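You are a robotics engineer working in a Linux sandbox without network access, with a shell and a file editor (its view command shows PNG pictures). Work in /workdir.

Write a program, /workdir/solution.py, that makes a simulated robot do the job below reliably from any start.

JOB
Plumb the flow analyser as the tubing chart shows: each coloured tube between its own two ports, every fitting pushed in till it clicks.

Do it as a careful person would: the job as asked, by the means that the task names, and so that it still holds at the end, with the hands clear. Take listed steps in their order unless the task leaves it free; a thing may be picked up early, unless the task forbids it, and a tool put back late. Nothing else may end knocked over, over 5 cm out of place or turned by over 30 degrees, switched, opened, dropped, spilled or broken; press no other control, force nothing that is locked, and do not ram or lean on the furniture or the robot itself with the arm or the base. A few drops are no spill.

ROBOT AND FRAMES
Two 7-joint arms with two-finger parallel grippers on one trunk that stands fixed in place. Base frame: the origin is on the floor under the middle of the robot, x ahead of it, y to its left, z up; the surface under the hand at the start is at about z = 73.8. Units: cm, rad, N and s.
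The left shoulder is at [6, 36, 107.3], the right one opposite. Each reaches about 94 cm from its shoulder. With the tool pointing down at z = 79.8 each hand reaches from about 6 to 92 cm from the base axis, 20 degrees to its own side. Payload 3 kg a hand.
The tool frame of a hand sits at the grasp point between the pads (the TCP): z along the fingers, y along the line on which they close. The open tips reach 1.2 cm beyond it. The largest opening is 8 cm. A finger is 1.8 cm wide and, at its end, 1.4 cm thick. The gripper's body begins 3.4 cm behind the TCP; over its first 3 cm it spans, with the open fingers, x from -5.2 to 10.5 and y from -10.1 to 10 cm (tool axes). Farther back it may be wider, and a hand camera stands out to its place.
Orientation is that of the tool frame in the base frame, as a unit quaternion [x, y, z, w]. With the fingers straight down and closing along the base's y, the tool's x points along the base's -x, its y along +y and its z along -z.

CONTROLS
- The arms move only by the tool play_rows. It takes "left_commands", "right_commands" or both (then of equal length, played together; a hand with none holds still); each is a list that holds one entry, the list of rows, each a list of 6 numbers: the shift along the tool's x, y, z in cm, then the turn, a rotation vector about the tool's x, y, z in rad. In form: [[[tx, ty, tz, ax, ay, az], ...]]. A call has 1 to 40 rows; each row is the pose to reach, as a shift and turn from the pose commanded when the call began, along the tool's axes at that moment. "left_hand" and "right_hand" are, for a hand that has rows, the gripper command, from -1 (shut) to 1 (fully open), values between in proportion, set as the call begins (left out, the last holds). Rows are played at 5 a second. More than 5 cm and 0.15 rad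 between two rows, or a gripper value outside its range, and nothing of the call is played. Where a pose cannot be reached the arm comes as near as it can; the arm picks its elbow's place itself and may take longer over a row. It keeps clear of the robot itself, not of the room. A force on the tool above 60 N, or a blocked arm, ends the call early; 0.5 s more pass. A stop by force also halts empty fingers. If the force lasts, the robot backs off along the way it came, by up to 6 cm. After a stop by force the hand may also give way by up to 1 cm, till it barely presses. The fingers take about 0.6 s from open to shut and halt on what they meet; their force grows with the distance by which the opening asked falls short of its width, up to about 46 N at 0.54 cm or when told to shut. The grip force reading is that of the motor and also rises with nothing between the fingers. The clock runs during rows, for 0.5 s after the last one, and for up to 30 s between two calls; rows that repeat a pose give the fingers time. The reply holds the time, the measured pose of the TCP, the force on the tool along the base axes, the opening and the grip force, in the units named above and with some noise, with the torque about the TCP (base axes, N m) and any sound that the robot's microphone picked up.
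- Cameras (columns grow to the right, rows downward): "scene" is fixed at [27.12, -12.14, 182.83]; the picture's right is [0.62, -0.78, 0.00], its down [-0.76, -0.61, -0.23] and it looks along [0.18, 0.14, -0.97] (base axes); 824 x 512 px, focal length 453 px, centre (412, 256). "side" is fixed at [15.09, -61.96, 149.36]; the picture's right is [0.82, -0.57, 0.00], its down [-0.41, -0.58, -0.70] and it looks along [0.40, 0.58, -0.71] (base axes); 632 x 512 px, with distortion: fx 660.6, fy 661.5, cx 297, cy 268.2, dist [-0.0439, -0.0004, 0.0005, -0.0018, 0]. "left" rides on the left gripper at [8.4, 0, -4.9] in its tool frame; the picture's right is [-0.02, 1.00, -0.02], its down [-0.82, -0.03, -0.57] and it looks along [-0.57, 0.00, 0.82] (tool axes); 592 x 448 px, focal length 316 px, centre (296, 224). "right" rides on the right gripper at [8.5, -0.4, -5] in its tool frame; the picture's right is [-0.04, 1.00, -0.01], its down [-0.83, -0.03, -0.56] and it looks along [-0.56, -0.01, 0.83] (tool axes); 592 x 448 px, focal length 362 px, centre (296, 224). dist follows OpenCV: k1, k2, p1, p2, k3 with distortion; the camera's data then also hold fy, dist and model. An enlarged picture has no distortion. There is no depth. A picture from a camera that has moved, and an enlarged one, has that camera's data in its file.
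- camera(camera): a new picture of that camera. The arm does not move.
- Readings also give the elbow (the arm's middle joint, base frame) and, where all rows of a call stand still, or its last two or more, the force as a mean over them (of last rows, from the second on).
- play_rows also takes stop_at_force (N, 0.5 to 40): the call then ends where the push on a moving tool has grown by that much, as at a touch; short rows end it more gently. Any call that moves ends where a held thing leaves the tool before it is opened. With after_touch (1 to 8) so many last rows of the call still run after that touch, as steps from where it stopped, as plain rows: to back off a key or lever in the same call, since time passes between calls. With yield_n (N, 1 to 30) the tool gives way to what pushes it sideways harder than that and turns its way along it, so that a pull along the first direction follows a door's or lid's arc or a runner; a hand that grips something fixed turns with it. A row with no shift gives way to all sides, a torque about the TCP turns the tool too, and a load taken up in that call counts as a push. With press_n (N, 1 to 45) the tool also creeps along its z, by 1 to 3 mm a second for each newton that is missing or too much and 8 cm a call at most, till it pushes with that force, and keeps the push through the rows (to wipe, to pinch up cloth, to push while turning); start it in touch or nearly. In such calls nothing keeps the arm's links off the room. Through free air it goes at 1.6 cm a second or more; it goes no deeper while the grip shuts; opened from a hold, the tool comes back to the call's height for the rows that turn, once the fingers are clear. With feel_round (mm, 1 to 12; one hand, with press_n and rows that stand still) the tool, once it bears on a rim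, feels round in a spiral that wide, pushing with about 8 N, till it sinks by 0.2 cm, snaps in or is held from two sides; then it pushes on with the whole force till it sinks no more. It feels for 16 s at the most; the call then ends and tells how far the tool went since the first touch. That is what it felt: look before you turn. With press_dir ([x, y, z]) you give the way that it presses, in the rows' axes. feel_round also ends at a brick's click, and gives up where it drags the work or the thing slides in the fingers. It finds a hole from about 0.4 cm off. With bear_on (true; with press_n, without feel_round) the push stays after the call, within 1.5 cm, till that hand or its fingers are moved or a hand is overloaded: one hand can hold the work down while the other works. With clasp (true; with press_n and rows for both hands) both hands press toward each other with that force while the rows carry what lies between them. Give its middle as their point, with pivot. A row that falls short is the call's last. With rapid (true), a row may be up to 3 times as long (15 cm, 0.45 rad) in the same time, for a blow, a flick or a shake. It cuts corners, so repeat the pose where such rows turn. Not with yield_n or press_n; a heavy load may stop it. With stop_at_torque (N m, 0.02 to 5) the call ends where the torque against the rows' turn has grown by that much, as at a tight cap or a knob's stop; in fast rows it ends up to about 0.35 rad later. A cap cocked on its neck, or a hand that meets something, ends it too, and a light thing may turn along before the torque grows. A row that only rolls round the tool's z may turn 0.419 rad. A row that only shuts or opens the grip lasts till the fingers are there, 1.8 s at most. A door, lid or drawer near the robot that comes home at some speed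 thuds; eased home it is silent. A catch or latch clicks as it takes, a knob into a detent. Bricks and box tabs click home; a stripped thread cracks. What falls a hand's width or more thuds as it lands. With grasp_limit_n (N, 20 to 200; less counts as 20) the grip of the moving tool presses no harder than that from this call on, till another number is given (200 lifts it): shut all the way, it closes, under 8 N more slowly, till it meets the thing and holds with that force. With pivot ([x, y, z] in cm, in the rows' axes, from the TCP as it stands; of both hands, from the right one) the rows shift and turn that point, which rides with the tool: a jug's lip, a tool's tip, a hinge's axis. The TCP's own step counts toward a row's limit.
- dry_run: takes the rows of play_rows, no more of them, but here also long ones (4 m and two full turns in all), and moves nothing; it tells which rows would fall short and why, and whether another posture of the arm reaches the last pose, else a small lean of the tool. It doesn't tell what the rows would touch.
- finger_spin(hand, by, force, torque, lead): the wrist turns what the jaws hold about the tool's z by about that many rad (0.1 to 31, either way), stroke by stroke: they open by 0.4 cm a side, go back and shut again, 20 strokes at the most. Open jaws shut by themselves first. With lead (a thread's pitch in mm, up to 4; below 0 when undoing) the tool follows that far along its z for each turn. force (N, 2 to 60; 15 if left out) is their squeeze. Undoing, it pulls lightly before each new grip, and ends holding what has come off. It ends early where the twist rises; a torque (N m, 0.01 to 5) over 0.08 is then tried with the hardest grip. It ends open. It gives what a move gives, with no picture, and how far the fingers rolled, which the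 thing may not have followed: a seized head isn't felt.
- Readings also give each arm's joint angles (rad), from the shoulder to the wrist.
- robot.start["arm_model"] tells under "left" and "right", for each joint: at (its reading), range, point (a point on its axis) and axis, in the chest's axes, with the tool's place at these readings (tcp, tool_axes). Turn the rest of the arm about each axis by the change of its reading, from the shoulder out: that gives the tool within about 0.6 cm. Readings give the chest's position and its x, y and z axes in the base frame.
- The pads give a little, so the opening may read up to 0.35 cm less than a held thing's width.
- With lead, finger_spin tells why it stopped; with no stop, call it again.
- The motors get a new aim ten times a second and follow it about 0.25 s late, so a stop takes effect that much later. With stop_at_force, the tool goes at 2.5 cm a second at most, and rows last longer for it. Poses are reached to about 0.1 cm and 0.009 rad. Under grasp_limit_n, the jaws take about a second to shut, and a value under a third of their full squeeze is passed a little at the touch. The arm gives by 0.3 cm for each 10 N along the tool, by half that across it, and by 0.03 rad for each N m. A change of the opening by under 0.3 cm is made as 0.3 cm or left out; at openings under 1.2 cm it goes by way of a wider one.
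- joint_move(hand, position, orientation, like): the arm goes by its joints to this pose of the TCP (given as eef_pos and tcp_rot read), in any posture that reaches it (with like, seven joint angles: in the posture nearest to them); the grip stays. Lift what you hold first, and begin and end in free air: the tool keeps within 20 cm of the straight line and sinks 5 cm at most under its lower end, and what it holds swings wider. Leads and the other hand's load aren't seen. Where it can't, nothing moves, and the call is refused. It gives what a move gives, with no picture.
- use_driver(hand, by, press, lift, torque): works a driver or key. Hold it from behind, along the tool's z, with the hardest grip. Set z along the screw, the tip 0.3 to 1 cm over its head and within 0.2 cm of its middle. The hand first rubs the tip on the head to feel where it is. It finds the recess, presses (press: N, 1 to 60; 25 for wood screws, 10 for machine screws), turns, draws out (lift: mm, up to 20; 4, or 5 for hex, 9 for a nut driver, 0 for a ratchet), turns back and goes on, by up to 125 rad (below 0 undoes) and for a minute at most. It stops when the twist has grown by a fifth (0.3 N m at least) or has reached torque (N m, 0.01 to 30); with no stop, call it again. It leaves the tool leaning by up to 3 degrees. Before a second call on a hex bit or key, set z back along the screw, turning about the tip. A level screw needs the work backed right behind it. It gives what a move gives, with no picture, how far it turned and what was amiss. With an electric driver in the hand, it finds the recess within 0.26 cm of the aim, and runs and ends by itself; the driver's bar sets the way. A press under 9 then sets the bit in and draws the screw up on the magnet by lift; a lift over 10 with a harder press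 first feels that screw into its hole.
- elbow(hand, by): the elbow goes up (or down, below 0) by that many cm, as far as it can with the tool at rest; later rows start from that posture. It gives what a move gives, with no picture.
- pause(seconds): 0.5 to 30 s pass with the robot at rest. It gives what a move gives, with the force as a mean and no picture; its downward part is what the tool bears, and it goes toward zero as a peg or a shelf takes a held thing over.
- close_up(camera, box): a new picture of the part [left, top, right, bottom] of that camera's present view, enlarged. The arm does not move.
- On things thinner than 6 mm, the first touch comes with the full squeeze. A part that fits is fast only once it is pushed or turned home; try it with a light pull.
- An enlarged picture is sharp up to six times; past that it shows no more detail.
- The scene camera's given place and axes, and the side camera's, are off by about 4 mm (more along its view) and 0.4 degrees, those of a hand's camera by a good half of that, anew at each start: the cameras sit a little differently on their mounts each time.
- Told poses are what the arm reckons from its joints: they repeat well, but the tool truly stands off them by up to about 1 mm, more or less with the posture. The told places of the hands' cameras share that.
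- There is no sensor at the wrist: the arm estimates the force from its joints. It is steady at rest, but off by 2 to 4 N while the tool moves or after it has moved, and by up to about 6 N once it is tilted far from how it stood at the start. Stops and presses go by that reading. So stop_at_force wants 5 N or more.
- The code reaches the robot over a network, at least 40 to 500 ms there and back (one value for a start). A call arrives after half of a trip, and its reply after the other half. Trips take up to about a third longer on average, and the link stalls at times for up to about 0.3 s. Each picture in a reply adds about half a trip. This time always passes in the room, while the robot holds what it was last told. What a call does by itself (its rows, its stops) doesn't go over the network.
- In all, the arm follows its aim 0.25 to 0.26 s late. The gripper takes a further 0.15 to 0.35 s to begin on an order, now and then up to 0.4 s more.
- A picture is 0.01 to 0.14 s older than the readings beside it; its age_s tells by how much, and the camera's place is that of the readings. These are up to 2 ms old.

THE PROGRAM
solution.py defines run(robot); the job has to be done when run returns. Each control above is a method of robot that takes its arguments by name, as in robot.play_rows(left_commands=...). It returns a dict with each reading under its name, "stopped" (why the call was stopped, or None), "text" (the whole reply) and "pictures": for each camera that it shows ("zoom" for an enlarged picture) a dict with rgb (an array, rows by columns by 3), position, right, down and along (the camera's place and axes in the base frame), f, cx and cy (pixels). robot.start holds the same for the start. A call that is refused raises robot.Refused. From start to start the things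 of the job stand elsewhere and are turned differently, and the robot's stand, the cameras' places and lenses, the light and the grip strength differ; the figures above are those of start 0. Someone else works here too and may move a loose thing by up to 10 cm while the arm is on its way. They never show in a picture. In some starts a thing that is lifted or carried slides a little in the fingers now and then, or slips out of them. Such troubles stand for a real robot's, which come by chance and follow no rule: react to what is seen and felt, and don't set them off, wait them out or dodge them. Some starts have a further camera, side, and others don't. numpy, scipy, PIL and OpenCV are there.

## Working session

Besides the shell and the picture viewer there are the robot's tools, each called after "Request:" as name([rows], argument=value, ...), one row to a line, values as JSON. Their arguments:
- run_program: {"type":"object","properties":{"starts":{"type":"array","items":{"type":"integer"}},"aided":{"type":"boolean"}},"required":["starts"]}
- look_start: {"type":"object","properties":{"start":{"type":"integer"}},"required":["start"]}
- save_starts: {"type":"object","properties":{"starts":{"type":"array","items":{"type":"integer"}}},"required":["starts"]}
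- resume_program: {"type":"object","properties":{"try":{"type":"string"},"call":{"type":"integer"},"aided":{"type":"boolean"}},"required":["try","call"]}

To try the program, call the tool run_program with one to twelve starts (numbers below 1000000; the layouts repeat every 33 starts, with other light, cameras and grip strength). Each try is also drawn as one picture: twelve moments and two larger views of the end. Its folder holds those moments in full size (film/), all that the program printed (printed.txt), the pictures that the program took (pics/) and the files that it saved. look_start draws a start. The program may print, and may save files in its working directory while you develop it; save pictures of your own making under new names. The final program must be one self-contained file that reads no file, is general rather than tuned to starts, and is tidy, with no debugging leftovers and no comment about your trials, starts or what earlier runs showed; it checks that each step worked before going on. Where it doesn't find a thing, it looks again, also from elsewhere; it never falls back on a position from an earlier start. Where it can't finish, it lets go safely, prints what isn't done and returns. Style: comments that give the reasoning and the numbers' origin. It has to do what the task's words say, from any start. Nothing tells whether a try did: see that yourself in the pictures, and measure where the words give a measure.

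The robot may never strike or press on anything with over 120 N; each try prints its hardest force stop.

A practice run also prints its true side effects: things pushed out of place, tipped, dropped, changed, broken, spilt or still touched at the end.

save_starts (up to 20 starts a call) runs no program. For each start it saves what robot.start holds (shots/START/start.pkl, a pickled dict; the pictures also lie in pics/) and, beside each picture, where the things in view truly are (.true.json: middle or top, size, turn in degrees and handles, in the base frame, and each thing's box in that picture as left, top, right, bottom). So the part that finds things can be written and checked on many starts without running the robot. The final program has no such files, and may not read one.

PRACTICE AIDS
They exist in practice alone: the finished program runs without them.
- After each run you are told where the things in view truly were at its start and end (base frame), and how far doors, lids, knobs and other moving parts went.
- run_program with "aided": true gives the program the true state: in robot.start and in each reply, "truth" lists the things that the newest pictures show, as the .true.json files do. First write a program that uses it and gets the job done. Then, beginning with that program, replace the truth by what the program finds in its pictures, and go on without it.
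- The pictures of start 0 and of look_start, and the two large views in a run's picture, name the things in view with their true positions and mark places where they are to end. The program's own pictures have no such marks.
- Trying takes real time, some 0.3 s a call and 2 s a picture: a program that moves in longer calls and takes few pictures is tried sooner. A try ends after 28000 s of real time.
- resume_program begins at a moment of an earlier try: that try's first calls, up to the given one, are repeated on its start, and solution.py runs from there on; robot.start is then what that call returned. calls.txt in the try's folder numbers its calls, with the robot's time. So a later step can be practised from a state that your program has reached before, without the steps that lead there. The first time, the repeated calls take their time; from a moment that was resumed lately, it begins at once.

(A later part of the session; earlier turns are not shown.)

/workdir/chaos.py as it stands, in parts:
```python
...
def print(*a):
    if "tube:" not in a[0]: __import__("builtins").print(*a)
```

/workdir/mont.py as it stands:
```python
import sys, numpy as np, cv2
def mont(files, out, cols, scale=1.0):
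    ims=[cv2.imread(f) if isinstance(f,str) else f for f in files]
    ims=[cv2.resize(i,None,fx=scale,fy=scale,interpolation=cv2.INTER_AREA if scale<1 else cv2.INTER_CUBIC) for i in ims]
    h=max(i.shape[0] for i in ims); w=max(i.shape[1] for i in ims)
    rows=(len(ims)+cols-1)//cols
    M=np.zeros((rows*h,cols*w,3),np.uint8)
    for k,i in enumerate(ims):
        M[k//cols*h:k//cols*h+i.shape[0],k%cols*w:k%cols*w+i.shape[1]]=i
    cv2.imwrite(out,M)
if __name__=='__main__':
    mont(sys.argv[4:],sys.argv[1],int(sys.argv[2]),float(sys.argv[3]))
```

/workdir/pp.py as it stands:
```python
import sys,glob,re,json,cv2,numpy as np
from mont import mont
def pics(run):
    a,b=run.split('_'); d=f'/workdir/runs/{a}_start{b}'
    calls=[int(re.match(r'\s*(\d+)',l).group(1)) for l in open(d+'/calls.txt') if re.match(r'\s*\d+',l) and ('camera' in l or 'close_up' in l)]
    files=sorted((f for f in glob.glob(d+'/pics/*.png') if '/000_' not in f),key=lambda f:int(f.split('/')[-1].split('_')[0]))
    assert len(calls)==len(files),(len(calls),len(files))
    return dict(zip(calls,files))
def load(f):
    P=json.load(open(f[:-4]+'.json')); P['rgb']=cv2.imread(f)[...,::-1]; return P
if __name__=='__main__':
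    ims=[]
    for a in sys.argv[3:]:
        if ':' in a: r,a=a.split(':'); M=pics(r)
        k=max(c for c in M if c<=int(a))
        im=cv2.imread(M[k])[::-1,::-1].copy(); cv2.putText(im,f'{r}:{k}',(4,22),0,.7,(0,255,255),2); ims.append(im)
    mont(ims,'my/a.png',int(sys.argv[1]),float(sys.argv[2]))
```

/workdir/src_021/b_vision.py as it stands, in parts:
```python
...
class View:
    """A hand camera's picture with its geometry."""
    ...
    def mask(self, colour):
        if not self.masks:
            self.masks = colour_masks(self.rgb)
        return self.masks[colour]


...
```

```bash
cd /workdir && sed -n 1,290p src/e_job.py
```

```text
# ---------------------------------------------------------------------------------- the job

# Points on the hand that can meet something, in the tool's axes: the open fingers, their knees,
# the body, the block on its front, and the camera.
HAND_SHAPE = np.vstack([grid((-0.9, 0.9, 2), (-2.8, 2.8, 7), (-1, 1.2, 2)),
                        grid((-0.9, 0.9, 2), (-3.9, 3.9, 7), (-3, -1.9, 2)),
                        grid((-2.2, 2.2, 3), (-10.1, 10.1, 15), (-9, -3.4, 3)),
                        grid((-5.2, -3, 2), (-1.6, 1.6, 3), (-7.9, -4.3, 2)),
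                        grid((7.2, 10.5, 2), (-2.5, 2.5, 4), (-8.1, -4.8, 2))])


class Job:
    def __init__(self, hands):
        self.hands, self.hand = hands, hands[0]
        self.panel = survey(hands)
        self.colours = read_chart(hands, self.panel)
        self.plugged = set()        # the ports whose fittings have snapped in
        self.refuge = None          # the pose in which to put down what the hand holds
        self.failed_at = []         # where something couldn't be taken
        self.failures = Counter()   # by colour
        self.colour = None          # of the tube being worked on
        dbg("panel", self.panel.origin, self.panel.yaw / DEG, self.colours)  #DBG
        dbg_save(self)  #DBG

    # -- what is known

    def ports_of(self, colour):
        return [port for port in range(PORT_COUNT) if self.colours[port] == colour]

    def open_ports(self, colour):
        return [port for port in self.ports_of(colour) if port not in self.plugged]

    def fixed(self):
        return {self.colours[port] for port in self.plugged}

    def way(self, port):
        """1 if a port's partner is to its left, -1 if to its right."""
        return 1 if port == self.ports_of(self.colours[port])[1] else -1

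    def failures_at(self, point):
        return sum(np.linalg.norm(place - point) < 2 for place in self.failed_at)

    # -- looking

    def use(self, hand):
        self.hand = hand
        for other in self.hands:
            if other is not hand:
                other.park()

    def within_reach(self, place, yaw, lean):
        """The place, or the nearest to it toward the shoulder that the hand in use reaches."""
        for _ in range(20):
            if self.hand.strain(place, yaw, lean) > 1:
                place = place + unit((self.hand.shoulder - place) * [1, 1, 0])
        return place

    def look(self, eye, target, hands):
        """A view from eye toward target, by the one of these hands that gets there best."""
        poses = {hand: hand.pose_to_see(eye, target, self.panel.yaw) for hand in hands}
        self.use(min(hands, key=lambda hand: hand.strain(*poses[hand])))
        place, yaw, lean = poses[self.hand]
        self.hand.travel(self.within_reach(place, yaw, lean), yaw, lean, opening=8)
        return self.hand.view()

    def scan(self, colours, sides):
        """Look down from one station after another till the loose fittings are all seen."""
        panel, layout = self.panel, Layout(self.panel)
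        stations = [(26, side) for side in sides] + [(16, 0), (20, 36), (20, -36), (34, 8)]
        for out, side in stations:
            layout.add(self.look(panel.at(out, side, 40), panel.at(out - 15, side, 0), self.hands))
            seen = Counter(fitting.colour for fitting in layout.fittings
                           if fitting.match > 0.8 or not self.failures_at(fitting.middle))
            if all(seen[colour] >= len(self.open_ports(colour)) for colour in colours):
                break
        dbg("cross", [f"{a[0]}/{b[0]}:{len(p)}" for (a, b), p in layout.crossings.items() if p])  #DBG
        dbg("scan", [(f.colour[0], *panel.local(f.middle)[:2].round().astype(int).tolist(), round((f.yaw - panel.yaw) / DEG)) for f in layout.fittings])  #DBG
        return layout

    # -- choosing

    def fits(self, place, yaw, lean):
        """Whether the hand can come down to this pose past the modules and plugged fittings."""
        panel = self.panel
        out, side, up = panel.local(place + HAND_SHAPE @ attitude(yaw, lean).T).T
        on_module = (out < 0.4) & (np.abs(side) < panel.sides[0] + 7) & (up < 14)
        # A fitting is its body and then its cone, each with 0.3 cm to spare.
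        radius = np.where(out < 2 * HEX_HALF + 0.4, HEX_RADIUS, CONE_RADIUS) + 0.3
        beside = np.abs(side[:, None] - panel.sides[list(self.plugged)]).min(1, initial=np.inf)
        return not np.any(on_module | (out < 2 * HEX_HALF + CONE + 0.5) & (beside < radius + 0.3)
                          & (up < PORT_HEIGHT + radius))

    def hindrance(self, layout, fitting, hand, pose):
        if hand.strain(*pose) > 1:
            return 3 * BLOCKED
        if not self.fits(*pose):
            return BLOCKED
        return layout.hindrance(fitting, *pose[:2], HUES, self.fixed())

    def easiest_grasp(self, layout, fitting, hand, lying=None):
        """The cost and the pose of the best way to take a fitting, as it lies or would lie.

        Where room is short, the hand can lean more or less, grip farther back, or come a little
        askew, which the closing fingers put right.
        """
        options = []
        for askew, tilt, back in product((0, 8, -8, 16, -16), (0, 4, -8), (0, 0.4)):
            turned = (lying or fitting).changed(yaw=askew * DEG)
            place = turned.grasp(back)
            pose = (place, hand.facing(place, turned.yaw),
                    min(LEAN + turned.pitch + tilt * DEG, MOST_LEAN))
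            effort = abs(askew) / 7 + abs(tilt) / 8 + 3 * back
            options.append((effort + self.hindrance(layout, fitting, hand, pose), pose))
            if options[0][0] <= CROWDED:
                break
        return min(options, key=lambda option: option[0])

    def covered(self, fitting, colour):
        """The cost of taking a fitting once the tube of this colour is plugged.

        That tube's arch is about half an ellipse, 34 cm long, between its two cones.
        """
        left, right = self.panel.sides[self.ports_of(colour)]
        half, turn = (left - right) / 2, np.linspace(0, np.pi, 40)
        depth = np.sqrt(max(2 * (34 / np.pi) ** 2 - half ** 2, 0))
        arch = np.column_stack([2 * HEX_HALF + CONE + depth * np.sin(turn),
                                right + half * (1 + np.cos(turn))])
        body, tail = cKDTree(arch).query(
            [self.panel.local(fitting.point(along))[:2] for along in (0, -5)])[0]
        return max(np.interp(body, (2, 4.5, 12), (BLOCKED, CROWDED, CLEAR)),
                   np.interp(tail, (2.5, 5), (BLOCKED / 2, CLEAR)))

    def next_colour(self, layout, colours):
        """The first tube of the order in which the tubes get least in each other's way."""
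        # What a fitting costs by itself, and by each other tube while that is loose, or plugged.
        alone = {fitting: min(self.easiest_grasp(Layout(self.panel), fitting, hand)[0]
                              for hand in self.hands) + 2 * self.failures_at(fitting.middle)
                 for fitting in layout.fittings}
        costs = {(fitting, other): (layout.hindrance(fitting, fitting.grasp(), fitting.yaw, [other])
                                    + layout.lies_on(other, fitting), self.covered(fitting, other))
                 for fitting in layout.fittings for other in HUES if other != fitting.colour}

        def total(order):
            cost = 0
            for turn, colour in enumerate(order):
                ends = [alone[fitting] + sum(costs[fitting, other][other not in order[turn:]]
                                             for other in HUES if other != colour)
                        for fitting in layout.ends(colour)]
                # One end is enough. Wide arches are shallow, so they had better lie lowest.
                cost += min(ends, default=BLOCKED * (turn == 0)) + 0.2 * sum(ends)
                cost += 0.1 * turn * np.ptp(self.panel.sides[self.ports_of(colour)])
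            return cost

        dbg("order", *(lambda o: ([c[0] for c in o], total(o)))(min(permutations(colours), key=total)))  #DBG
        return min(permutations(colours), key=total)[0]

    def choose(self, layout):
        """The end of the tube to take, its port, and the hand for it.

        The left end goes to the left port, so that the tube keeps the bend it has.
        """
        options = []
        for fitting, hand in product(layout.ends(self.colour), self.hands):
            port = self.open_ports(self.colour)[-1 if layout.bight(fitting) > 0 else 0]
            cost, pose = self.easiest_grasp(layout, fitting, hand)
            to_plug = hand.strain(self.panel.ports[port], self.panel.yaw, LEAN)
            cost += 3 * max(hand.strain(*pose), to_plug) + 7 * (to_plug > 1)
            cost += 4 * self.failures_at(fitting.middle) + 3 * (fitting.match < 0.7)
            cost += sum(layout.lies_on(other, fitting) for other in set(HUES) - {self.colour})
            options.append((cost, fitting, port, hand))
        dbg("options", np.array([option[0] for option in options]))  #DBG
        return min(options, key=lambda option: option[0])[1:]

    def spot_beside(self, layout, side, way):
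        """Where the tube's free end is to lie once its other end is at this side: far enough out
        for the hand to fit before the modules, and near enough to leave the tube slack."""
        return layout.clear_spot(self.colour, (13, 21), (side + 7 * way, side + 19 * way),
                                 self.failed_at)

    def resting_pose(self, layout, side):
        """The hand's pose to lay a fitting on a clear place near this side; or, if the other end
        is plugged, where the tube lets it rest."""
        spot, yaw = layout.clear_spot(self.colour, (10, 18), (side - 7, side + 7), self.failed_at), 0
        for port in self.plugged.intersection(self.ports_of(self.colour)):
            spot = self.spot_beside(layout, self.panel.sides[port], self.way(port))
            yaw = self.way(port) * 40 * DEG
        return spot + (finger_drop(LEAN) + 0.2) * UP, self.panel.yaw + yaw, LEAN

    # -- taking and putting down

    def lower(self, place):
        """Go down to the place, or till the fingers rest lightly on something: gives the lack."""
        hand, rest = self.hand, self.hand.read("force")[2]
        with suppress(Trouble):
            if hand.place[2] > place[2] + 1.5:
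                hand.move(place + 1.5 * UP, stop_at_force=SNAG)
            hand.move(place, pace=0.2, stop_at_force=SNAG)
        if hand.read("force")[2] - rest > 4:
            hand.move([*hand.place[:2], hand.read("eef_pos")[2] + 0.03])
        return hand.read("eef_pos")[2] - place[2]

    def locate(self, top, fitting):
        """Fix a fitting's pose with a second, slanting view. It may lie on other tubes, and is
        then nearer to the first view's eye, and smaller, than it seemed."""
        views, sight, best = [top, self.hand.view()], top.eye - fitting.middle, None
        for height in (0, 0.8, 1.6, 2.4, 3.2, 4):
            guess = fitting.changed(sight * height / sight[2], scale=-height / sight[2])
            found = fit_fitting(views, guess, [0.5, 0.5, 0.5, 0.2, 0.2, 0.3, 0.04],
                                [guess, guess.changed((0, 0, 0.4), roll=0.4)])
            best = found if best is None or found.match > best.match else best
            if best.match > 0.75:
                break
        dbg_fit("two", best)  #DBG
        if best.match < 0.5:
            raise Trouble("the fitting isn't where it was seen")
        return best

    def take_fitting(self, layout, top, fitting):
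        hand = self.hand
        _, (place, yaw, lean) = self.easiest_grasp(layout, fitting, hand)
        hand.travel(place + 6 * UP, yaw, lean, opening=OPEN)
        lying = self.locate(top, fitting)
        cost, (place, yaw, lean) = self.easiest_grasp(layout, fitting, hand, lying)
        if cost >= BLOCKED:
            raise Trouble("there is no room to take the fitting")
        # Beside another tube the pads stay above that, so as not to pinch it too.
        crowded = layout.hindrance(fitting, place, yaw, HUES) == CROWDED
        place[2] = max(place[2], self.panel.bench + finger_drop(lean) + TUBE * crowded)
        hand.move(place + 4 * UP, yaw, lean, stop_at_force=SNAG)
        short = self.lower(place)
        if short > 0.45:
            raise Trouble("the fingers came down on something")
        self.refuge = (hand.place, yaw, lean)
        width = hand.grip(0) / lying.scale
        dbg("grasp", width, "short", short, "cost", cost, "lean", lean / DEG, "askew", wrap(yaw - lying.yaw) / DEG, hand.read("force"), hand.read("grip_force"), hand.read("joint angles"))  #DBG
        # The pads give, so the opening reads 1.3 across the flats and 1.5 across the corners.
        if not 1.2 < width < 1.62:
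            raise Trouble("the fingers didn't close on the fitting alone")
        hand.note_hold(lying.changed(yaw=yaw - lying.yaw))

    def shift_clear(self, layout, fitting):
        """Shift a fitting that can't be taken where it lies, by its tube or by any grip on it.

        The shift is the least that frees it, since a tube that is folded back keeps the bend.
        """
        hand, panel, grasps = self.hand, self.panel, []
        body = (fitting.middle - AXIS_HEIGHT * UP, fitting.yaw)
        for behind, (point, toward) in enumerate([body] + layout.trace(fitting)[1:]):
            for askew, lean in product((0, 15, -15, 30, -30), (0, LEAN)):
                pose = (point + finger_drop(lean) * UP,
                        panel.yaw + wrap(2 * (toward - panel.yaw)) / 2 + askew * DEG, lean)
                hindrance = self.hindrance(layout, fitting, hand, pose)
                if hindrance < BLOCKED:
                    grasps.append((behind + abs(askew) / 8 + lean + 6 * hindrance
                                   + 3 * self.failures_at(point), pose))
        if not grasps:
            raise Trouble("there is no room to take the fitting or its tube")
        cost, (place, yaw, lean) = min(grasps, key=lambda grasp: grasp[0])

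        def promise(shift):
            # It won't follow exactly, so the places round the aim count too.
            costs = [self.easiest_grasp(layout, fitting, hand, fitting.changed(shift + off))[0]
                     for off in (*panel.axes[:2], *-panel.axes[:2])]
            out = panel.local(fitting.middle + shift)[0]
            return np.mean(costs) + 0.3 * np.linalg.norm(shift) + 0.35 * max(15 - out, out - 22, 0)

        shift = min((far * heading(panel.yaw + turn * 30 * DEG) for far in (3, 5, 7)
                     for turn in range(12)), key=promise)
        dbg("shift", cost, panel.local(place), yaw / DEG, lean / DEG, "by", panel.axes @ shift, promise(shift))  #DBG
        self.failed_at.append(place)
        hand.travel(place + 3 * UP, yaw, lean, opening=OPEN)
        self.lower(place - 0.15 * UP)
        self.refuge = (hand.place + 0.1 * UP, yaw, lean)
        width = hand.grip(0, grasp_limit_n=20)
        dbg("tube", width, hand.read("eef_pos") - place)  #DBG
        if width < 0.05:
            raise Trouble("the fingers didn't close on the tube")
        hand.move(hand.place + 2 * UP, stop_at_force=SNAG)
        hand.move(hand.place + shift, stop_at_force=SNAG)
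        self.refuge = (self.refuge[0] + shift, yaw, lean)

    def put_down(self):
        """Lay what the hand holds on the bench, from above, and lift the hand."""
        hand = self.hand
        if self.refuge and hand.read("opening") > 0.05:
            place, yaw, lean = self.refuge
            place = self.within_reach(place, yaw, lean)
            with suppress(Trouble):
```

```bash
cd /workdir && sed -n 290,545p src/e_job.py; cat src/z_dbg.py; cat build.sh d.sh t5.py
```

```text
            with suppress(Trouble):
                if np.linalg.norm((place - hand.place)[:2]) > 2:
                    high = max(hand.place[2], self.panel.bench + 9)
                    hand.move([*hand.place[:2], high], stop_at_force=SNAG)
                    hand.move([*place[:2], high], yaw, lean, stop_at_force=SNAG)
            self.lower(np.array([*hand.place[:2], place[2]]))
        if self.refuge:
            hand.grip(OPEN, grasp_limit_n=200)
        self.refuge = None
        hand.rise()

    def carry_tube(self, layout, side, way):
        """Hoist the tube till it hangs free of the others, and lay it down toward this side.

        It hangs 6.5 cm behind the hand, and its free end stays where it first touches the bench.
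        """
        hand, panel = self.hand, self.panel
        held = hand.held()
        (out, beside, _), lean = panel.local(hand.place), hand.lean - held.pitch
        # An arch close behind the fitting would ride up on its tube; farther back it slides off.
        if any(layout.lies_on(colour, held) for colour in self.fixed() - {self.colour}):
            hand.move(panel.at(min(out, 6), beside, 8), panel.yaw, lean, stop_at_force=SNAG)
        top = self.within_reach(panel.at(14, beside, HANG + 7), panel.yaw, lean)
        hand.move(top, panel.yaw, lean, stop_at_force=SNAG)
        spot = self.spot_beside(layout, side, way)
        dbg("spot", panel.local(spot))  #DBG
        over = self.within_reach(spot + 6.5 * panel.ahead + (HANG + 7) * UP, panel.yaw, lean)
        hand.move(over, pace=1.5, settle=8)
        self.failed_at.append(spot)
        self.refuge = self.resting_pose(layout, side)
        self.failed_at.pop()
        hand.move(over - 13 * UP, pace=1.5)
        hand.move(panel.at(9, side + 4 * way, 16), pace=1.5)

    # -- plugging

    def see_held(self, *also):
        """Measure how the fitting sits in the fingers: it may have slid, rolled or tipped."""
        hand, guess = self.hand, self.hand.held()
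        view = hand.close_up(np.vstack([guess.middle + grid(*[(-1.3, 1.3, 2)] * 3), *also]))
        starts = [guess.changed(pitch=pitch, roll=roll) for pitch in (0, -0.3, 0.3)
                  for roll in (0, 30 * DEG)]
        fitting = fit_fitting([view], guess, [0.3, 0.3, 0.3, 0.02, 0.3, 1, 0.01], starts, tail_rims)
        dbg_fit("held", fitting, guess)  #DBG
        if fitting.match < 0.55:
            raise Trouble("the fitting isn't seen to sit well in the fingers")
        hand.note_hold(fitting)
        return view

    def line_up(self, port, offset):
        """Bring the stem before the port. Gives the TCP's place with the fitting home.

        Fitting and port are seen in one picture, so the errors of arm and camera cancel. The
        hand stands off to the side that the tube bends to, where that doesn't hide the port.
        """
        hand, panel, aim = self.hand, self.panel, self.panel.ports[port]
        hand.move(panel.at(9, panel.sides[port] + 2.5 * self.way(port), PORT_HEIGHT + 6.5),
                  panel.yaw, LEAN, stop_at_force=SNAG)
        view = self.see_held(aim + grid((0, 0, 1), (-1.2, 1.2, 2), (-1.2, 1.2, 2)))
        (seen,), (clarity,) = centre_on_bores(view, aim[None], panel.left)
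        dbg("port", port, (panel.axes @ (seen - aim))[1:], clarity)  #DBG
        if clarity > 0.6:
            aim = seen
        held = hand.held()
        yaw, lean = hand.yaw + wrap(panel.yaw - held.yaw), hand.lean - held.pitch
        home = aim + offset - hand.held(np.zeros(3), attitude(yaw, lean)).point(HEX_HALF)
        # The pads' front corner is 1.3 cm ahead of the TCP; half the stem has to go in at least.
        if not -24 * DEG < held.pitch < 18 * DEG or panel.local(home)[0] < 1.3 - STEM / 2:
            raise Trouble("the fitting has slid too far in the fingers")
        hand.move(home - 3 * panel.ahead, yaw, lean, stop_at_force=SNAG)
        hand.move(home - (STEM + 0.5) * panel.ahead, pace=0.5, settle=3)
        return home

    def push(self, home, gripped):
        """Push along the port's axis in steps of 2 mm. Gives SNAPPED, ENTERED or MISSED.

        The arm gives sideways under the load, and a cocked fitting jams: so each step steers
        back to the axis, and at the full push the hand wiggles once round. A gripped fitting
        tells by a side force that the bore isn't quite where it was seen; the hand yields to that.
        """
        hand, panel = self.hand, self.panel
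        rest, touch, wiggles = hand.read("force"), None, 0
        hand.heard_snap = False
        log = []  #DBG
        # The jolt of a stiff fitting that goes home can stop the arm.
        with suppress(Trouble):
            while not hand.heard_snap:
                force, off = hand.read("force") - rest, hand.read("eef_pos") - home
                push, depth = -force @ panel.ahead, off @ panel.ahead
                if push > 3 or depth > -.6: log.append(f"{depth:.2f}:{push:.0f}")  #DBG
                if gripped and touch is None and push > 4:
                    touch = (push, depth)
                # In the bore, 10 N more take the stem about 0.25 cm on; on the face it stands.
                if touch and push > touch[0] + 10 and depth < touch[1] + 0.07:
                    dbg("push MISSED", " ".join(log))  #DBG
                    return MISSED
                if depth > 0.3 or wiggles > 6:
                    dbg("push ENTERED", " ".join(log), "|", panel.axes @ off, panel.axes @ force)  #DBG
                    return ENTERED
                if touch:
                    off -= 0.025 * force
                if push > FULL_PUSH:
                    wiggles += 1
                    off -= 0.12 * heading(wiggles * 60 * DEG)[:2] @ panel.axes[1:]
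                steer = 0.8 * (off - (off @ panel.ahead) * panel.ahead)
                hand.move(hand.place + 0.2 * (push <= FULL_PUSH) * panel.ahead - steer)
            # The snap comes up to 2 mm before the stop; a hard push springs that far by itself.
            if push < FULL_PUSH / 2:
                hand.move(hand.place + 0.25 * panel.ahead)
        dbg("push", hand.heard_snap, " ".join(log), "|", panel.axes @ (hand.read("eef_pos") - home), panel.axes @ (hand.read("force") - rest), hand.read("opening"))  #DBG
        return SNAPPED if hand.heard_snap else ENTERED

    def let_go(self):
        """Take the push off, so that the arm doesn't spring forward, and open the fingers."""
        self.hand.move(self.hand.read("eef_pos"))
        self.hand.grip(OPEN)

    def seat(self, port):
        """Push a fitting that sticks in its port home by its rear face, the fingers closed
        loosely round the cone: this doesn't hang on the pads' friction."""
        hand, panel = self.hand, self.panel
        home = panel.ports[port] + OVER_AXIS * UP - (2 * HEX_HALF + 1.25) * panel.ahead
        hand.move(home - (STEM + 0.3) * panel.ahead, panel.yaw, LEAN, stop_at_force=SNAG)
        hand.grip(2 * CONE_RADIUS + 0.14)
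        snapped = self.push(home, gripped=False) == SNAPPED
        self.let_go()
        return snapped

    def plug(self, port):
        """Push the held fitting home. The bore takes a stem that is up to about 0.12 cm off, so
        after a miss the aim moves by a little more than that."""
        hand, panel = self.hand, self.panel
        for offset in 0.15 * np.array([0 * UP, UP, -UP, panel.left, -panel.left]):
            outcome = self.push(self.line_up(port, offset), gripped=True)
            if outcome != MISSED:
                scale = hand.held().scale
                self.let_go()
                if outcome == SNAPPED or self.seat(port):
                    self.plugged.add(port)
                    self.refuge = None
                    return
                # The fingers are just behind the body now: take it again, to pull it out.
                hand.move(hand.place + 1.85 * panel.ahead, stop_at_force=SNAG)
                if hand.grip(0) < 1.1:
                    raise Trouble("the fitting has fallen out of its port")
                middle = hand.place + 0.6 * panel.ahead - OVER_AXIS * UP
                hand.note_hold(Fitting(self.colour, [*middle, panel.yaw, 0, 0, scale]))
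            hand.move(hand.read("eef_pos") - 3 * panel.ahead, pace=0.5)
        raise Trouble("the fitting didn't snap in")

    def inspect(self, port):
        """Whether a fitting has snapped into the port and is seen there, with no gap to the face.
        One that merely sticks in the port is pushed home."""
        panel = self.panel
        middle = panel.ports[port] - HEX_HALF * panel.ahead
        guess = Fitting(self.colours[port], [*middle, panel.yaw, 0, 0, 1])
        sticks = False
        for side in (0, 6, -6):
            view = self.look(middle + np.array([11, side, 20]) @ panel.axes, middle, self.hands)
            seen = fit_fitting([view], guess, [0.5, 0.1, 0.05, 0.03, 0.03, 1, 0.04],
                               [guess, guess.changed(roll=30 * DEG)])
            dbg("inspect", port, seen.match, panel.local(seen.point(HEX_HALF))[0], seen.scale)  #DBG
            if seen.match > 0.45:
                if port in self.plugged and panel.local(seen.point(HEX_HALF))[0] < 0.3:
                    return True
                sticks = True
        self.plugged.discard(port)
        if sticks:
            self.hand.travel(guess.point(-4) + OVER_AXIS * UP, panel.yaw, LEAN, opening=OPEN)
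            if self.seat(port):
                self.plugged.add(port)
        return False

    # -- the whole

    def step(self, colours):
        """Plug one fitting, or else bring one to where that can be done."""
        panel = self.panel
        begun = [colour for colour in colours if len(self.open_ports(colour)) == 1]
        self.colour = (begun or colours)[0]
        if begun:
            layout = self.scan(begun[:1], [panel.sides[self.ports_of(self.colour)].mean()])
        else:
            layout = self.scan(colours, [22, -22])
            self.colour = self.next_colour(layout, colours)
        if not layout.ends(self.colour):
            for port in self.open_ports(self.colour):
                self.inspect(port)
            raise Trouble("no loose fitting is seen")
        fitting, port, hand = self.choose(layout)
        dbg("==", fitting.colour, port, hand.side, "t", max(h.reply["t"] for h in self.hands))  #DBG
        tried = self.failures_at(fitting.middle)
        self.failed_at.append(fitting.middle)
        top = self.look(fitting.middle + 26 * UP - 7 * panel.ahead,
                        fitting.middle + 3 * panel.ahead, [hand])
        close = Layout(panel)
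        close.add(top)
        fitting = close.find(fitting, 2.5)
        if not fitting:
            raise Trouble("the fitting isn't where it was seen")
        if tried >= 2 or self.easiest_grasp(close, fitting, hand)[0] >= BLOCKED:
            dbg("blocked", self.easiest_grasp(close, fitting, hand)[0], tried)  #DBG
            if begun or tried:
                self.shift_clear(close, fitting)
            return
        self.take_fitting(close, top, fitting)
        hand.move(hand.place + (9.5 if begun else 5) * UP, stop_at_force=SNAG)
        # If the port is out of this hand's reach, the fitting is laid down between the arms.
        reaches = hand.strain(panel.ports[port], panel.yaw, LEAN) <= 1
        side = panel.sides[port] if reaches else -panel.origin[1]
        if not begun:
            self.carry_tube(layout, side, self.way(port))
        elif not reaches:
            self.refuge = self.resting_pose(layout, side)
        self.failed_at.pop()
        if reaches:
            self.plug(port)

    def finish(self):
        """Work till all is plugged and seen to be so. Gives the colours that are not."""
        for _ in range(PATIENCE * PORT_COUNT):
            hopeful = [colour for colour in HUES if self.failures[colour] < PATIENCE]
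            colours = [colour for colour in hopeful if self.open_ports(colour)]
            try:
                self.put_down()
                dbg_save(self)  #DBG
                if colours:
                    # A tube that keeps failing waits till the others are out of its way.
                    easy = [colour for colour in colours if self.failures[colour] < PATIENCE / 2]
                    self.step(easy or colours)
                    continue
                for port in sorted(self.plugged):
                    self.colour = self.colours[port]
                    if self.colour in hopeful and not self.inspect(port):
                        raise Trouble("a fitting wasn't home")
                break
            except Trouble as trouble:
                print(f"{self.colour} tube: {trouble}")
                dbg("TROUBLE", self.colour, str(trouble)[:60])  #DBG
                self.failures[self.colour] += 1
        return [colour for colour in HUES if self.open_ports(colour) or colour not in hopeful]


def run(robot):
    hands = [Hand(robot, "left"), Hand(robot, "right")]
    try:
        undone = Job(hands).finish()
        print(f"Not done: the {', '.join(undone)} tube." if undone else "All ten fittings are home.")
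    except Trouble as trouble:
        print(f"No tube is plumbed: {trouble}.")
    for hand in hands:
        with suppress(Trouble):
            hand.park()


_D = dict(truth=[], f=None, calls=0)
def _fmt(x):
    if isinstance(x, np.ndarray) and x.ndim: return "[" + " ".join(f"{v:.2f}" for v in x.ravel()) + "]"
    if isinstance(x, (float, np.floating, np.ndarray)): return f"{float(x):.2f}"
    return str(x).replace("'", "").replace(", ", ",")
def dbg(*a):
    if _D["f"] is None: _D["f"] = open("dbg.txt", "w")
    _D["f"].write(f"#{_D['calls']} " + " ".join(_fmt(x) for x in a) + "\n"); _D["f"].flush()
def dbg_move(hand):
    r = hand.reply
    heard = [l for l in r["text"].split("\n") if l.startswith("heard") and l != "heard: snap"]
    if r["stopped"] or heard: dbg("MOVE", hand.side, r["stopped"], heard, hand.read("eef_pos"), hand.place, hand.read("force"), hand.read("opening"))
def dbg_view(reply):
    _D["truth"] = reply.get("truth") or []
def dbg_fit(name, f, guess=None):
    T = [t for t in _D["truth"] if t["name"].startswith(f.colour) and "fitting" in t["name"]]
    out = [name, f"m{f.match:.2f} s{f.scale:.3f} p{f.pitch / DEG:.0f} r{f.roll / DEG % 60:.0f}"]
    if guess is not None: out += ["vs guess", f.middle - guess.middle, f"y{wrap(f.yaw - guess.yaw) / DEG:.1f}"]
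    if T:
        t = min(T, key=lambda t: np.linalg.norm(t["centre"] - f.middle))
        out += ["err", f.point(.1) - t["centre"], f"y{wrap(f.yaw - (t['yaw'] + 90) * DEG) / DEG:.0f} truep{t['tilt'] - 90}"]
    dbg(*out)
def dbg_save(job):
    import pickle
    st = dict(_D["start"]); st["pictures"] = {k: {**st["pictures"][k], "rgb": np.shape(st["pictures"][k]["rgb"])} for k in ("left", "right")}; st.pop("truth", None)
    _D.setdefault("states", {})[_D["calls"]] = pickle.dumps(dict(start=st, ports=job.panel.ports, colours=job.colours, plugged=job.plugged, failed_at=job.failed_at, failures=job.failures, fixes=[h.fix for h in job.hands], yaws=[h.yaw for h in job.hands], hand=job.hands.index(job.hand)))
    pickle.dump(_D["states"], open("states.pkl", "wb"))
def _resume(robot):
    import pickle, base64
    S = pickle.loads(base64.b64decode(_STATE)); now = robot._r.start
    for P in S["start"]["pictures"].values(): P["rgb"] = np.zeros(P["rgb"], np.uint8)
    robot.start = _D["start"] = S["start"]
    hands = [Hand(robot, "left"), Hand(robot, "right")]
    for h, fix, yaw in zip(hands, S["fixes"], S["yaws"]): h.fix, h.yaw, h.reply = fix, yaw, now; h.adopt_pose()
    globals().update(survey=lambda hands: Panel(S["ports"]), read_chart=lambda hands, panel: S["colours"])
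    job = Job(hands); job.plugged, job.failed_at, job.failures, job.hand = S["plugged"], S["failed_at"], S["failures"], hands[S["hand"]]
    if "_script" in globals(): return _script(job)
    print("undone", job.finish())
    for h in hands: h.park()
class _Count:
    def __init__(s, r): s._r = r
    def __getattr__(s, k):
        v = getattr(s._r, k)
        if k in ("start", "Refused"): return v
        def call(**kw):
            _D["calls"] += 1
            return v(**kw)
        return call
_run = run
def run(robot):
    _D["start"] = robot.start
    (_resume if "_STATE" in globals() else _run)(_Count(robot))
#!/bin/bash
# build.sh [final]
cd /workdir
if [ "$1" = final ]; then cat src/[a-y]_*.py | grep -v '#DBG$' > solution.py; else cat src/[a-z]_*.py > solution.py; fi
python3 -c "import ast;ast.parse(open('solution.py').read())" && wc -l solution.py
#!/bin/bash
# d.sh run start [grep args]
r=$1; s=$2; shift 2
sed -e 's/the force on the tool changed by as much.*tool got/FORCE/' -e 's/(the readings are.*measured one//' /workdir/runs/${r}_start$s/dbg.txt | cut -c1-330 | grep -E "${@:-.}"
import re,sys,json,time
exec(''.join(open(f'src/{n}.py').read() for n in ('a_head','b_vision','c_hand','d_survey')))
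from mont import mont
from pp import pics,load
np.set_printoptions(precision=2,suppress=True)
SIDES=np.array([30.5,25.5,20.5,10.8,6.1,1.5,-3.7,-13.8,-19.2,-30.5])
def panel_of(run):
    a,b=run.split('_')
    l=next(l for l in open(f'runs/{a}_start{b}/dbg.txt') if ' panel ' in l)
    w=l.replace('[',' ').replace(']',' ').split(); o=np.array(w[2:5],float); y=float(w[5])*DEG
    return Panel(o+PORT_HEIGHT*UP+SIDES[:,None]*heading(y+np.pi/2))
if __name__=='__main__':
    run=sys.argv[1]; M=pics(run); P=panel_of(run); ims=[]
    for c in map(int,sys.argv[3:]):
        k=max(x for x in M if x<=c); v=View(load(M[k]),np.zeros(6)); L=Layout(P); L.add(v)
        print(k,[(f.colour[0],*P.local(f.middle)[:2].round().tolist(),round((f.yaw-P.yaw)/DEG),round(float(f.match),2),round(float(f.scale),2),round(float(tail_evidence(v,f)),2)) for f in L.fittings])
        im=v.rgb[...,::-1].copy(); im2=im//2; im2[v.mask(sys.argv[2])>0]=255
        for f in L.fittings:
            for p in v.project(f.placed(body_rims(v,f)[0])): im2[min(int(p[1]),447),min(int(p[0]),591)]=(0,255,0)
        ims+=[im[::-1,::-1].copy(),im2[::-1,::-1].copy()]
    mont(ims,'my/a.png',2,1)
```

```bash
cd /workdir && python3 t5.py 021_34 yellow 160 605; ./d.sh 021 34 | head -80
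```

```text
160 [('y', 6.0, 2.0, 28, 0.83, 0.97, 2.0), ('b', 8.0, -1.0, 17, 0.93, 0.93, 1.87), ('p', 7.0, 4.0, 17, 0.87, 1.01, 2.0)]
605 []
#27 bundle [9,10,4,6,8,3,5,9] rms 0.30 [0.58 0.45 1.08 -0.49 0.71 -0.57 -0.18 -0.71 -0.62 -0.41 0.31 -0.78]
#30 panel [77.84 -2.27 73.32] 5.04 (red,blue,yellow,blue,red,yellow,green,green,purple,purple)
#41 cross [y/r:28,b/p:12]
#41 scan [(r,9,16,-27),(r,5,23,-28),(b,8,0,12),(p,7,4,10),(p,5,-5,17),(g,18,-25,-9),(g,17,-17,-9),(b,8,-9,4),(y,16,25,3),(y,15,16,3)]
#41 order [r,y,b,p,g] 29.85
#41 options [5.78 5.92 5.90 43.48]
#41 == red 4 left t 74.70
#49 two m0.85 s1.047 p-0 r1 err [0.00 -0.02 -0.07] y-0 truep0
#53 grasp 1.45 short 0.04 cost 0.00 lean 19.57 askew 0.00 [-0.20 0.40 1.40] 32.90 [0.11 0.80 0.17 1.93 -0.72 0.10 0.54]
#55 spot [21.00 19.93 0.00]
#61 held m0.91 s1.045 p2 r60 vs guess [0.11 0.01 -0.02] y0.2 err [0.05 -0.02 -0.07] y0 truep0
#61 port 4 [-0.01 0.01] 0.86
#73 push True -0.63:4 -0.58:8 -0.38:11 -0.32:14 | [-0.06 -0.03 0.05] [17.09 2.01 3.40] 1.52
#79 cross [r/y:15,b/p:10,p/b:3]
#79 scan [(r,20,21,76),(b,8,0,12),(p,7,4,9),(p,5,-4,16)]
#79 options [4.03 10.48]
#79 == red 0 left t 172.20
#86 two m0.85 s1.057 p-2 r59 err [0.05 0.12 -0.09] y-0 truep-2
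#90 grasp 1.46 short -0.07 cost 1.14 lean 17.54 askew -8.00 [0.80 0.30 1.50] 33.00 [0.99 0.70 -0.52 2.17 0.07 0.43 1.79]
#94 held m0.90 s1.055 p1 r59 vs guess [0.23 -0.02 -0.07] y-0.2 err [0.28 0.01 -0.16] y-0 truep1
#94 port 0 [-0.03 -0.01] 0.85
#107 push True -0.54:4 -0.47:7 -0.37:9 -0.29:11 -0.18:17 | [-0.24 -0.02 -0.07] [13.80 0.61 0.70] 1.54
#120 cross [r/y:54,b/p:21]
#120 scan [(b,8,0,11),(p,7,4,12),(p,5,-5,16),(g,18,-25,-9),(g,17,-17,-9),(b,8,-9,3),(y,15,16,-1),(y,13,21,-17)]
#120 order [y,b,p,g] 28.52
#120 options [9.89 9.83 22.52 30.22]
#120 == yellow 5 right t 257.80
#127 two m0.87 s1.034 p0 r58 err [0.02 0.06 -0.12] y0 truep0
#131 grasp 1.49 short -0.03 cost 0.00 lean 20.30 askew 0.00 [0.00 -1.10 1.40] 33.10 [0.88 0.95 -0.18 1.59 -0.27 0.35 0.97]
#134 spot [19.00 13.54 0.00]
#140 held m0.91 s1.034 p0 r0 vs guess [0.02 0.02 0.03] y-0.3 err [0.04 0.01 -0.11] y0 truep-1
#140 port 5 [0.02 -0.01] 0.59
#142 MOVE right None [heard: thud] [69.63 0.28 83.00] [69.60 0.28 82.94] [-1.60 -1.50 -0.10] 3.04
#143 CHAOS drop at [69.60 0.28 82.94]
#143 TROUBLE yellow test drop
#156 cross [y/b:27,y/p:9,b/p:2,p/b:3]
#156 scan [(b,8,0,18),(p,7,4,18),(p,5,-5,16),(y,6,2,17),(g,18,-25,-9),(g,17,-17,-8),(b,8,-9,2),(y,18,17,67)]
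#156 order [y,p,b,g] 25.18
#156 options [12.89 12.83 2.92 10.22]
#156 == yellow 2 left t 360.20
#160 TROUBLE yellow the fitting isnt where it was seen
#170 cross [y/b:22,y/p:5]
#170 scan [(b,8,0,16),(p,5,-5,16),(y,6,2,14),(g,18,-25,-7),(g,17,-17,-10),(b,8,-9,3),(p,7,4,19),(y,18,17,66)]
#170 order [y,p,b,g] 25.23
#170 options [12.89 12.83 6.91 14.22]
#170 == yellow 2 left t 394.00
#174 TROUBLE yellow the fitting isnt where it was seen
#184 cross [y/b:26,y/p:5]
#184 scan [(b,8,0,17),(p,7,4,16),(p,5,-5,16),(y,6,2,16),(g,18,-25,-10),(g,17,-17,-8),(b,8,-9,5),(y,18,17,67)]
#184 order [y,p,b,g] 27.57
#184 options [12.89 12.83 10.92 18.22]
#184 == yellow 2 left t 427.30
#188 TROUBLE yellow the fitting isnt where it was seen
#198 cross [y/b:22,p/b:1]
#198 scan [(b,8,0,17),(p,7,4,15),(p,5,-5,16),(y,6,2,16),(g,18,-25,-8),(g,17,-17,-8),(b,8,-9,2),(y,18,17,68)]
#198 order [p,y,b,g] 23.07
#198 options [20.45 12.61 10.81 2.60]
#198 == purple 9 right t 461.90
#205 two m0.85 s1.036 p0 r59 err [0.03 0.03 -0.10] y0 truep0
#209 grasp 1.49 short -0.07 cost 0.00 lean 20.37 askew 0.00 [0.10 -2.00 0.10] 32.90 [0.55 0.93 -0.13 1.67 0.27 0.20 -0.10]
#211 spot [13.00 -21.83 0.00]
#218 held m0.93 s1.036 p2 r59 vs guess [0.01 0.04 0.01] y-0.2 err [0.08 0.02 0.00] y-0 truep0
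#218 port 9 [-0.00 -0.01] 0.83
#230 push True -0.69:6 -0.59:9 -0.47:14 -0.39:17 | [0.00 -0.01 0.08] [20.45 0.30 5.00] 1.54
#236 cross [b/y:4,p/g:11]
#236 scan [(y,7,3,13),(g,18,-25,-9),(g,17,-17,-8),(b,11,-3,-9),(b,8,-9,4),(p,12,-18,33)]
#236 options [40.45 3.61]
#236 == purple 8 right t 556.00
#243 two m0.83 s1.033 p-2 r59 err [0.01 0.11 -0.07] y1 truep-3
#247 grasp 1.49 short -0.04 cost 0.00 lean 17.85 askew 0.00 [-0.20 1.10 0.20] 33.00 [0.27 0.73 0.02 2.00 0.73 0.18 -1.13]
#251 held m0.91 s1.034 p1 r60 vs guess [-0.09 0.02 0.01] y0.1 err [0.07 -0.04 -0.08] y0 truep0
#251 port 8 [-0.04 0.00] 0.85
#264 push True -0.76:3 -0.62:7 -0.48:11 -0.41:15 -0.36:17 -0.11:14 | [-0.04 -0.01 0.05] [26.39 -2.19 5.90] 1.54
#278 cross [b/y:4,p/g:86]
#278 scan [(b,11,-3,-8),(y,7,3,15),(g,18,-25,-8),(g,17,-17,-9),(b,8,-9,0),(y,18,17,60)]
#278 order [b,y,g] 17.04
#278 options [2.63 10.35 2.90 10.01]
#278 == blue 1 left t 642.80
#286 two m0.87 s1.037 p1 r59 err [-0.02 -0.05 -0.09] y-0 truep0
#290 grasp 1.48 short -0.04 cost 0.00 lean 20.85 askew -0.00 [-0.90 0.20 1.20] 32.60 [0.69 0.96 -0.10 1.57 -0.35 0.33 0.89]
```

View /workdir/my/a.png

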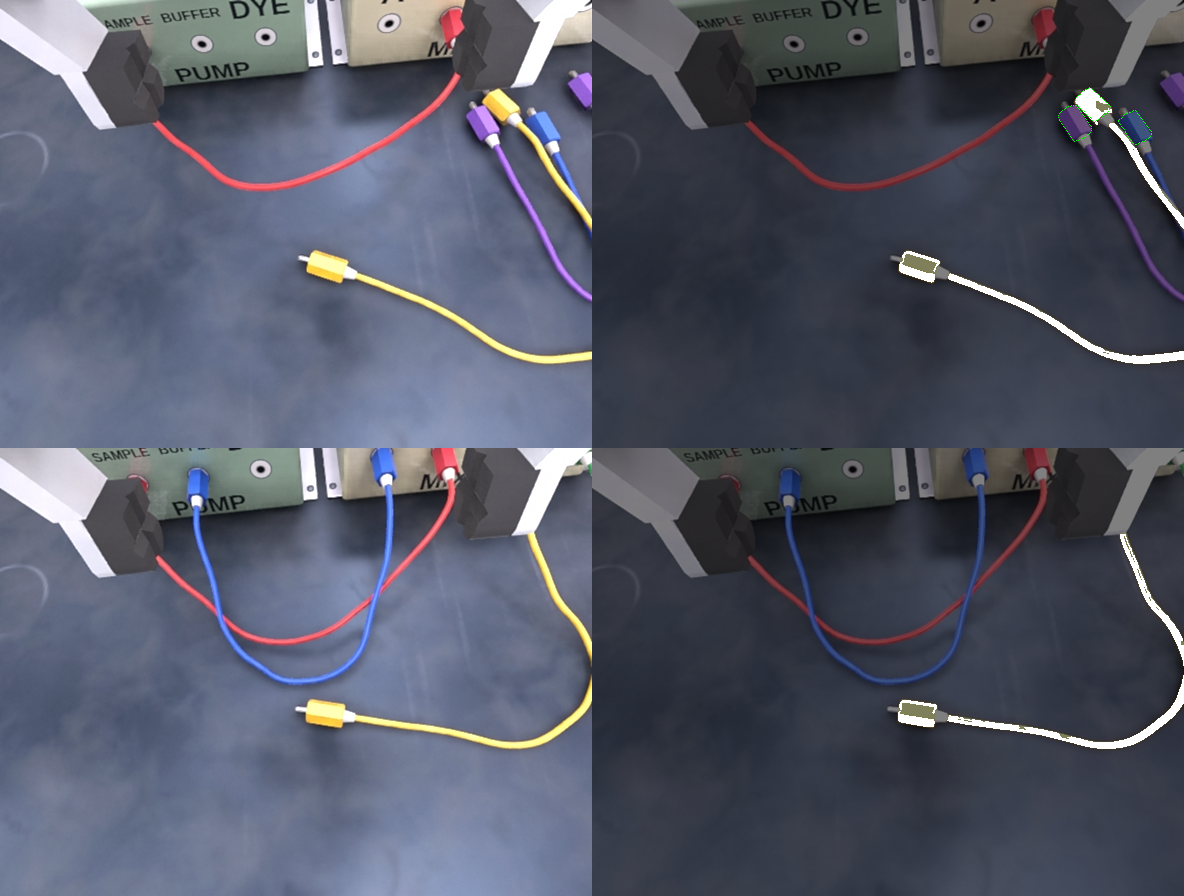

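```bash
cd /workdir && cat > t8.py <<'E'
import sys
from t5 import *
M=pics('021_34')
for c in (160,605):
    v=View(load(M[c]),np.zeros(6))
    im=v.rgb[::-1,::-1]
    y0=267 if c==160 else 713-448
    for y in range(y0-18,y0+19,2):
        p=im[y,327]; h=cv2.cvtColor(p[None,None].astype(np.float32)/255,cv2.COLOR_RGB2HSV)[0,0]
        print(y,p,h.round(2),v.mask('yellow')[::-1,::-1][y,327])
E
python3 t8.py; cat pp.py; ls runs | tail -50; du -sh runs
```

```text
249 [101 106 127] [228.46   0.2    0.5 ] 0
251 [102 104 124] [234.55   0.18   0.49] 0
253 [143 123 102] [30.73  0.29  0.56] 0
255 [243 201  97] [42.74  0.6   0.95] 1
257 [255 255 156] [60.    0.39  1.  ] 0
259 [255 255 182] [60.    0.29  1.  ] 0
261 [255 254 183] [59.17  0.28  1.  ] 0
263 [254 254 181] [60.    0.29  1.  ] 0
265 [255 255 184] [60.    0.28  1.  ] 0
267 [255 255 181] [60.    0.29  1.  ] 0
269 [255 254 158] [59.38  0.38  1.  ] 0
271 [244 206  71] [46.82  0.71  0.96] 1
273 [254 211  62] [46.56  0.76  1.  ] 1
275 [254 214  63] [47.43  0.75  1.  ] 1
277 [255 219  85] [47.29  0.67  1.  ] 1
279 [134 112  67] [40.3   0.5   0.53] 0
281 [67 66 75] [246.67   0.12   0.29] 0
283 [76 79 93] [229.41   0.18   0.36] 0
285 [ 82  87 103] [225.71   0.2    0.4 ] 0
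247 [109 117 141] [225.     0.23   0.55] 0
249 [107 113 136] [227.59   0.21   0.53] 0
251 [109 110 129] [237.     0.16   0.51] 0
253 [169 145 110] [35.59  0.35  0.66] 0
255 [246 213  98] [46.62  0.6   0.96] 1
257 [255 255 166] [60.    0.35  1.  ] 0
259 [255 255 183] [60.    0.28  1.  ] 0
261 [255 255 182] [60.    0.29  1.  ] 0
263 [255 255 183] [60.    0.28  1.  ] 0
265 [255 255 184] [60.    0.28  1.  ] 0
267 [255 255 178] [60.   0.3  1. ] 0
269 [248 218 103] [47.59  0.58  0.97] 1
271 [254 204  65] [44.13  0.74  1.  ] 1
273 [254 206  61] [45.08  0.76  1.  ] 1
275 [255 213  69] [46.45  0.73  1.  ] 1
277 [183 149  64] [42.86  0.65  0.72] 1
279 [50 43 39] [21.82  0.22  0.2 ] 0
281 [56 59 72] [228.75   0.22   0.28] 0
283 [64 70 84] [222.     0.24   0.33] 0
import sys,glob,re,json,cv2,numpy as np
from mont import mont
def pics(run):
    a,b=run.split('_'); d=f'/workdir/runs/{a}_start{b}'
    calls=[int(re.match(r'\s*(\d+)',l).group(1)) for l in open(d+'/calls.txt') if re.match(r'\s*\d+',l) and ('camera' in l or 'close_up' in l)]
    files=sorted((f for f in glob.glob(d+'/pics/*.png') if '/000_' not in f),key=lambda f:int(f.split('/')[-1].split('_')[0]))
    assert len(calls)==len(files),(len(calls),len(files))
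    return dict(zip(calls,files))
def load(f):
    P=json.load(open(f[:-4]+'.json')); P['rgb']=cv2.imread(f)[...,::-1]; return P
if __name__=='__main__':
    ims=[]
    for a in sys.argv[3:]:
        if ':' in a: r,a=a.split(':'); M=pics(r)
        k=max(c for c in M if c<=int(a))
        im=cv2.imread(M[k])[::-1,::-1].copy(); cv2.putText(im,f'{r}:{k}',(4,22),0,.7,(0,255,255),2); ims.append(im)
    mont(ims,'my/a.png',int(sys.argv[1]),float(sys.argv[2]))
002_start0
003_start0
004_start0
005_start0
006_start0
007_start0
008_start0
009_start0
010_start12
010_start15
010_start16
010_start3
010_start4
010_start9
011_start0
011_start16
011_start3
012_start0
013_start0
013_start1
013_start12
013_start15
013_start3
014_start3
015_start1
016_start1
017_start35
017_start37
017_start38
017_start39
017_start40
017_start41
017_start42
017_start43
017_start44
017_start45
017_start46
017_start48
018_start46
019_start46
020_start46
021_start33
021_start34
021_start36
021_start47
021_start49
021_start50
021_start51
021_start52
1.2G	runs
```

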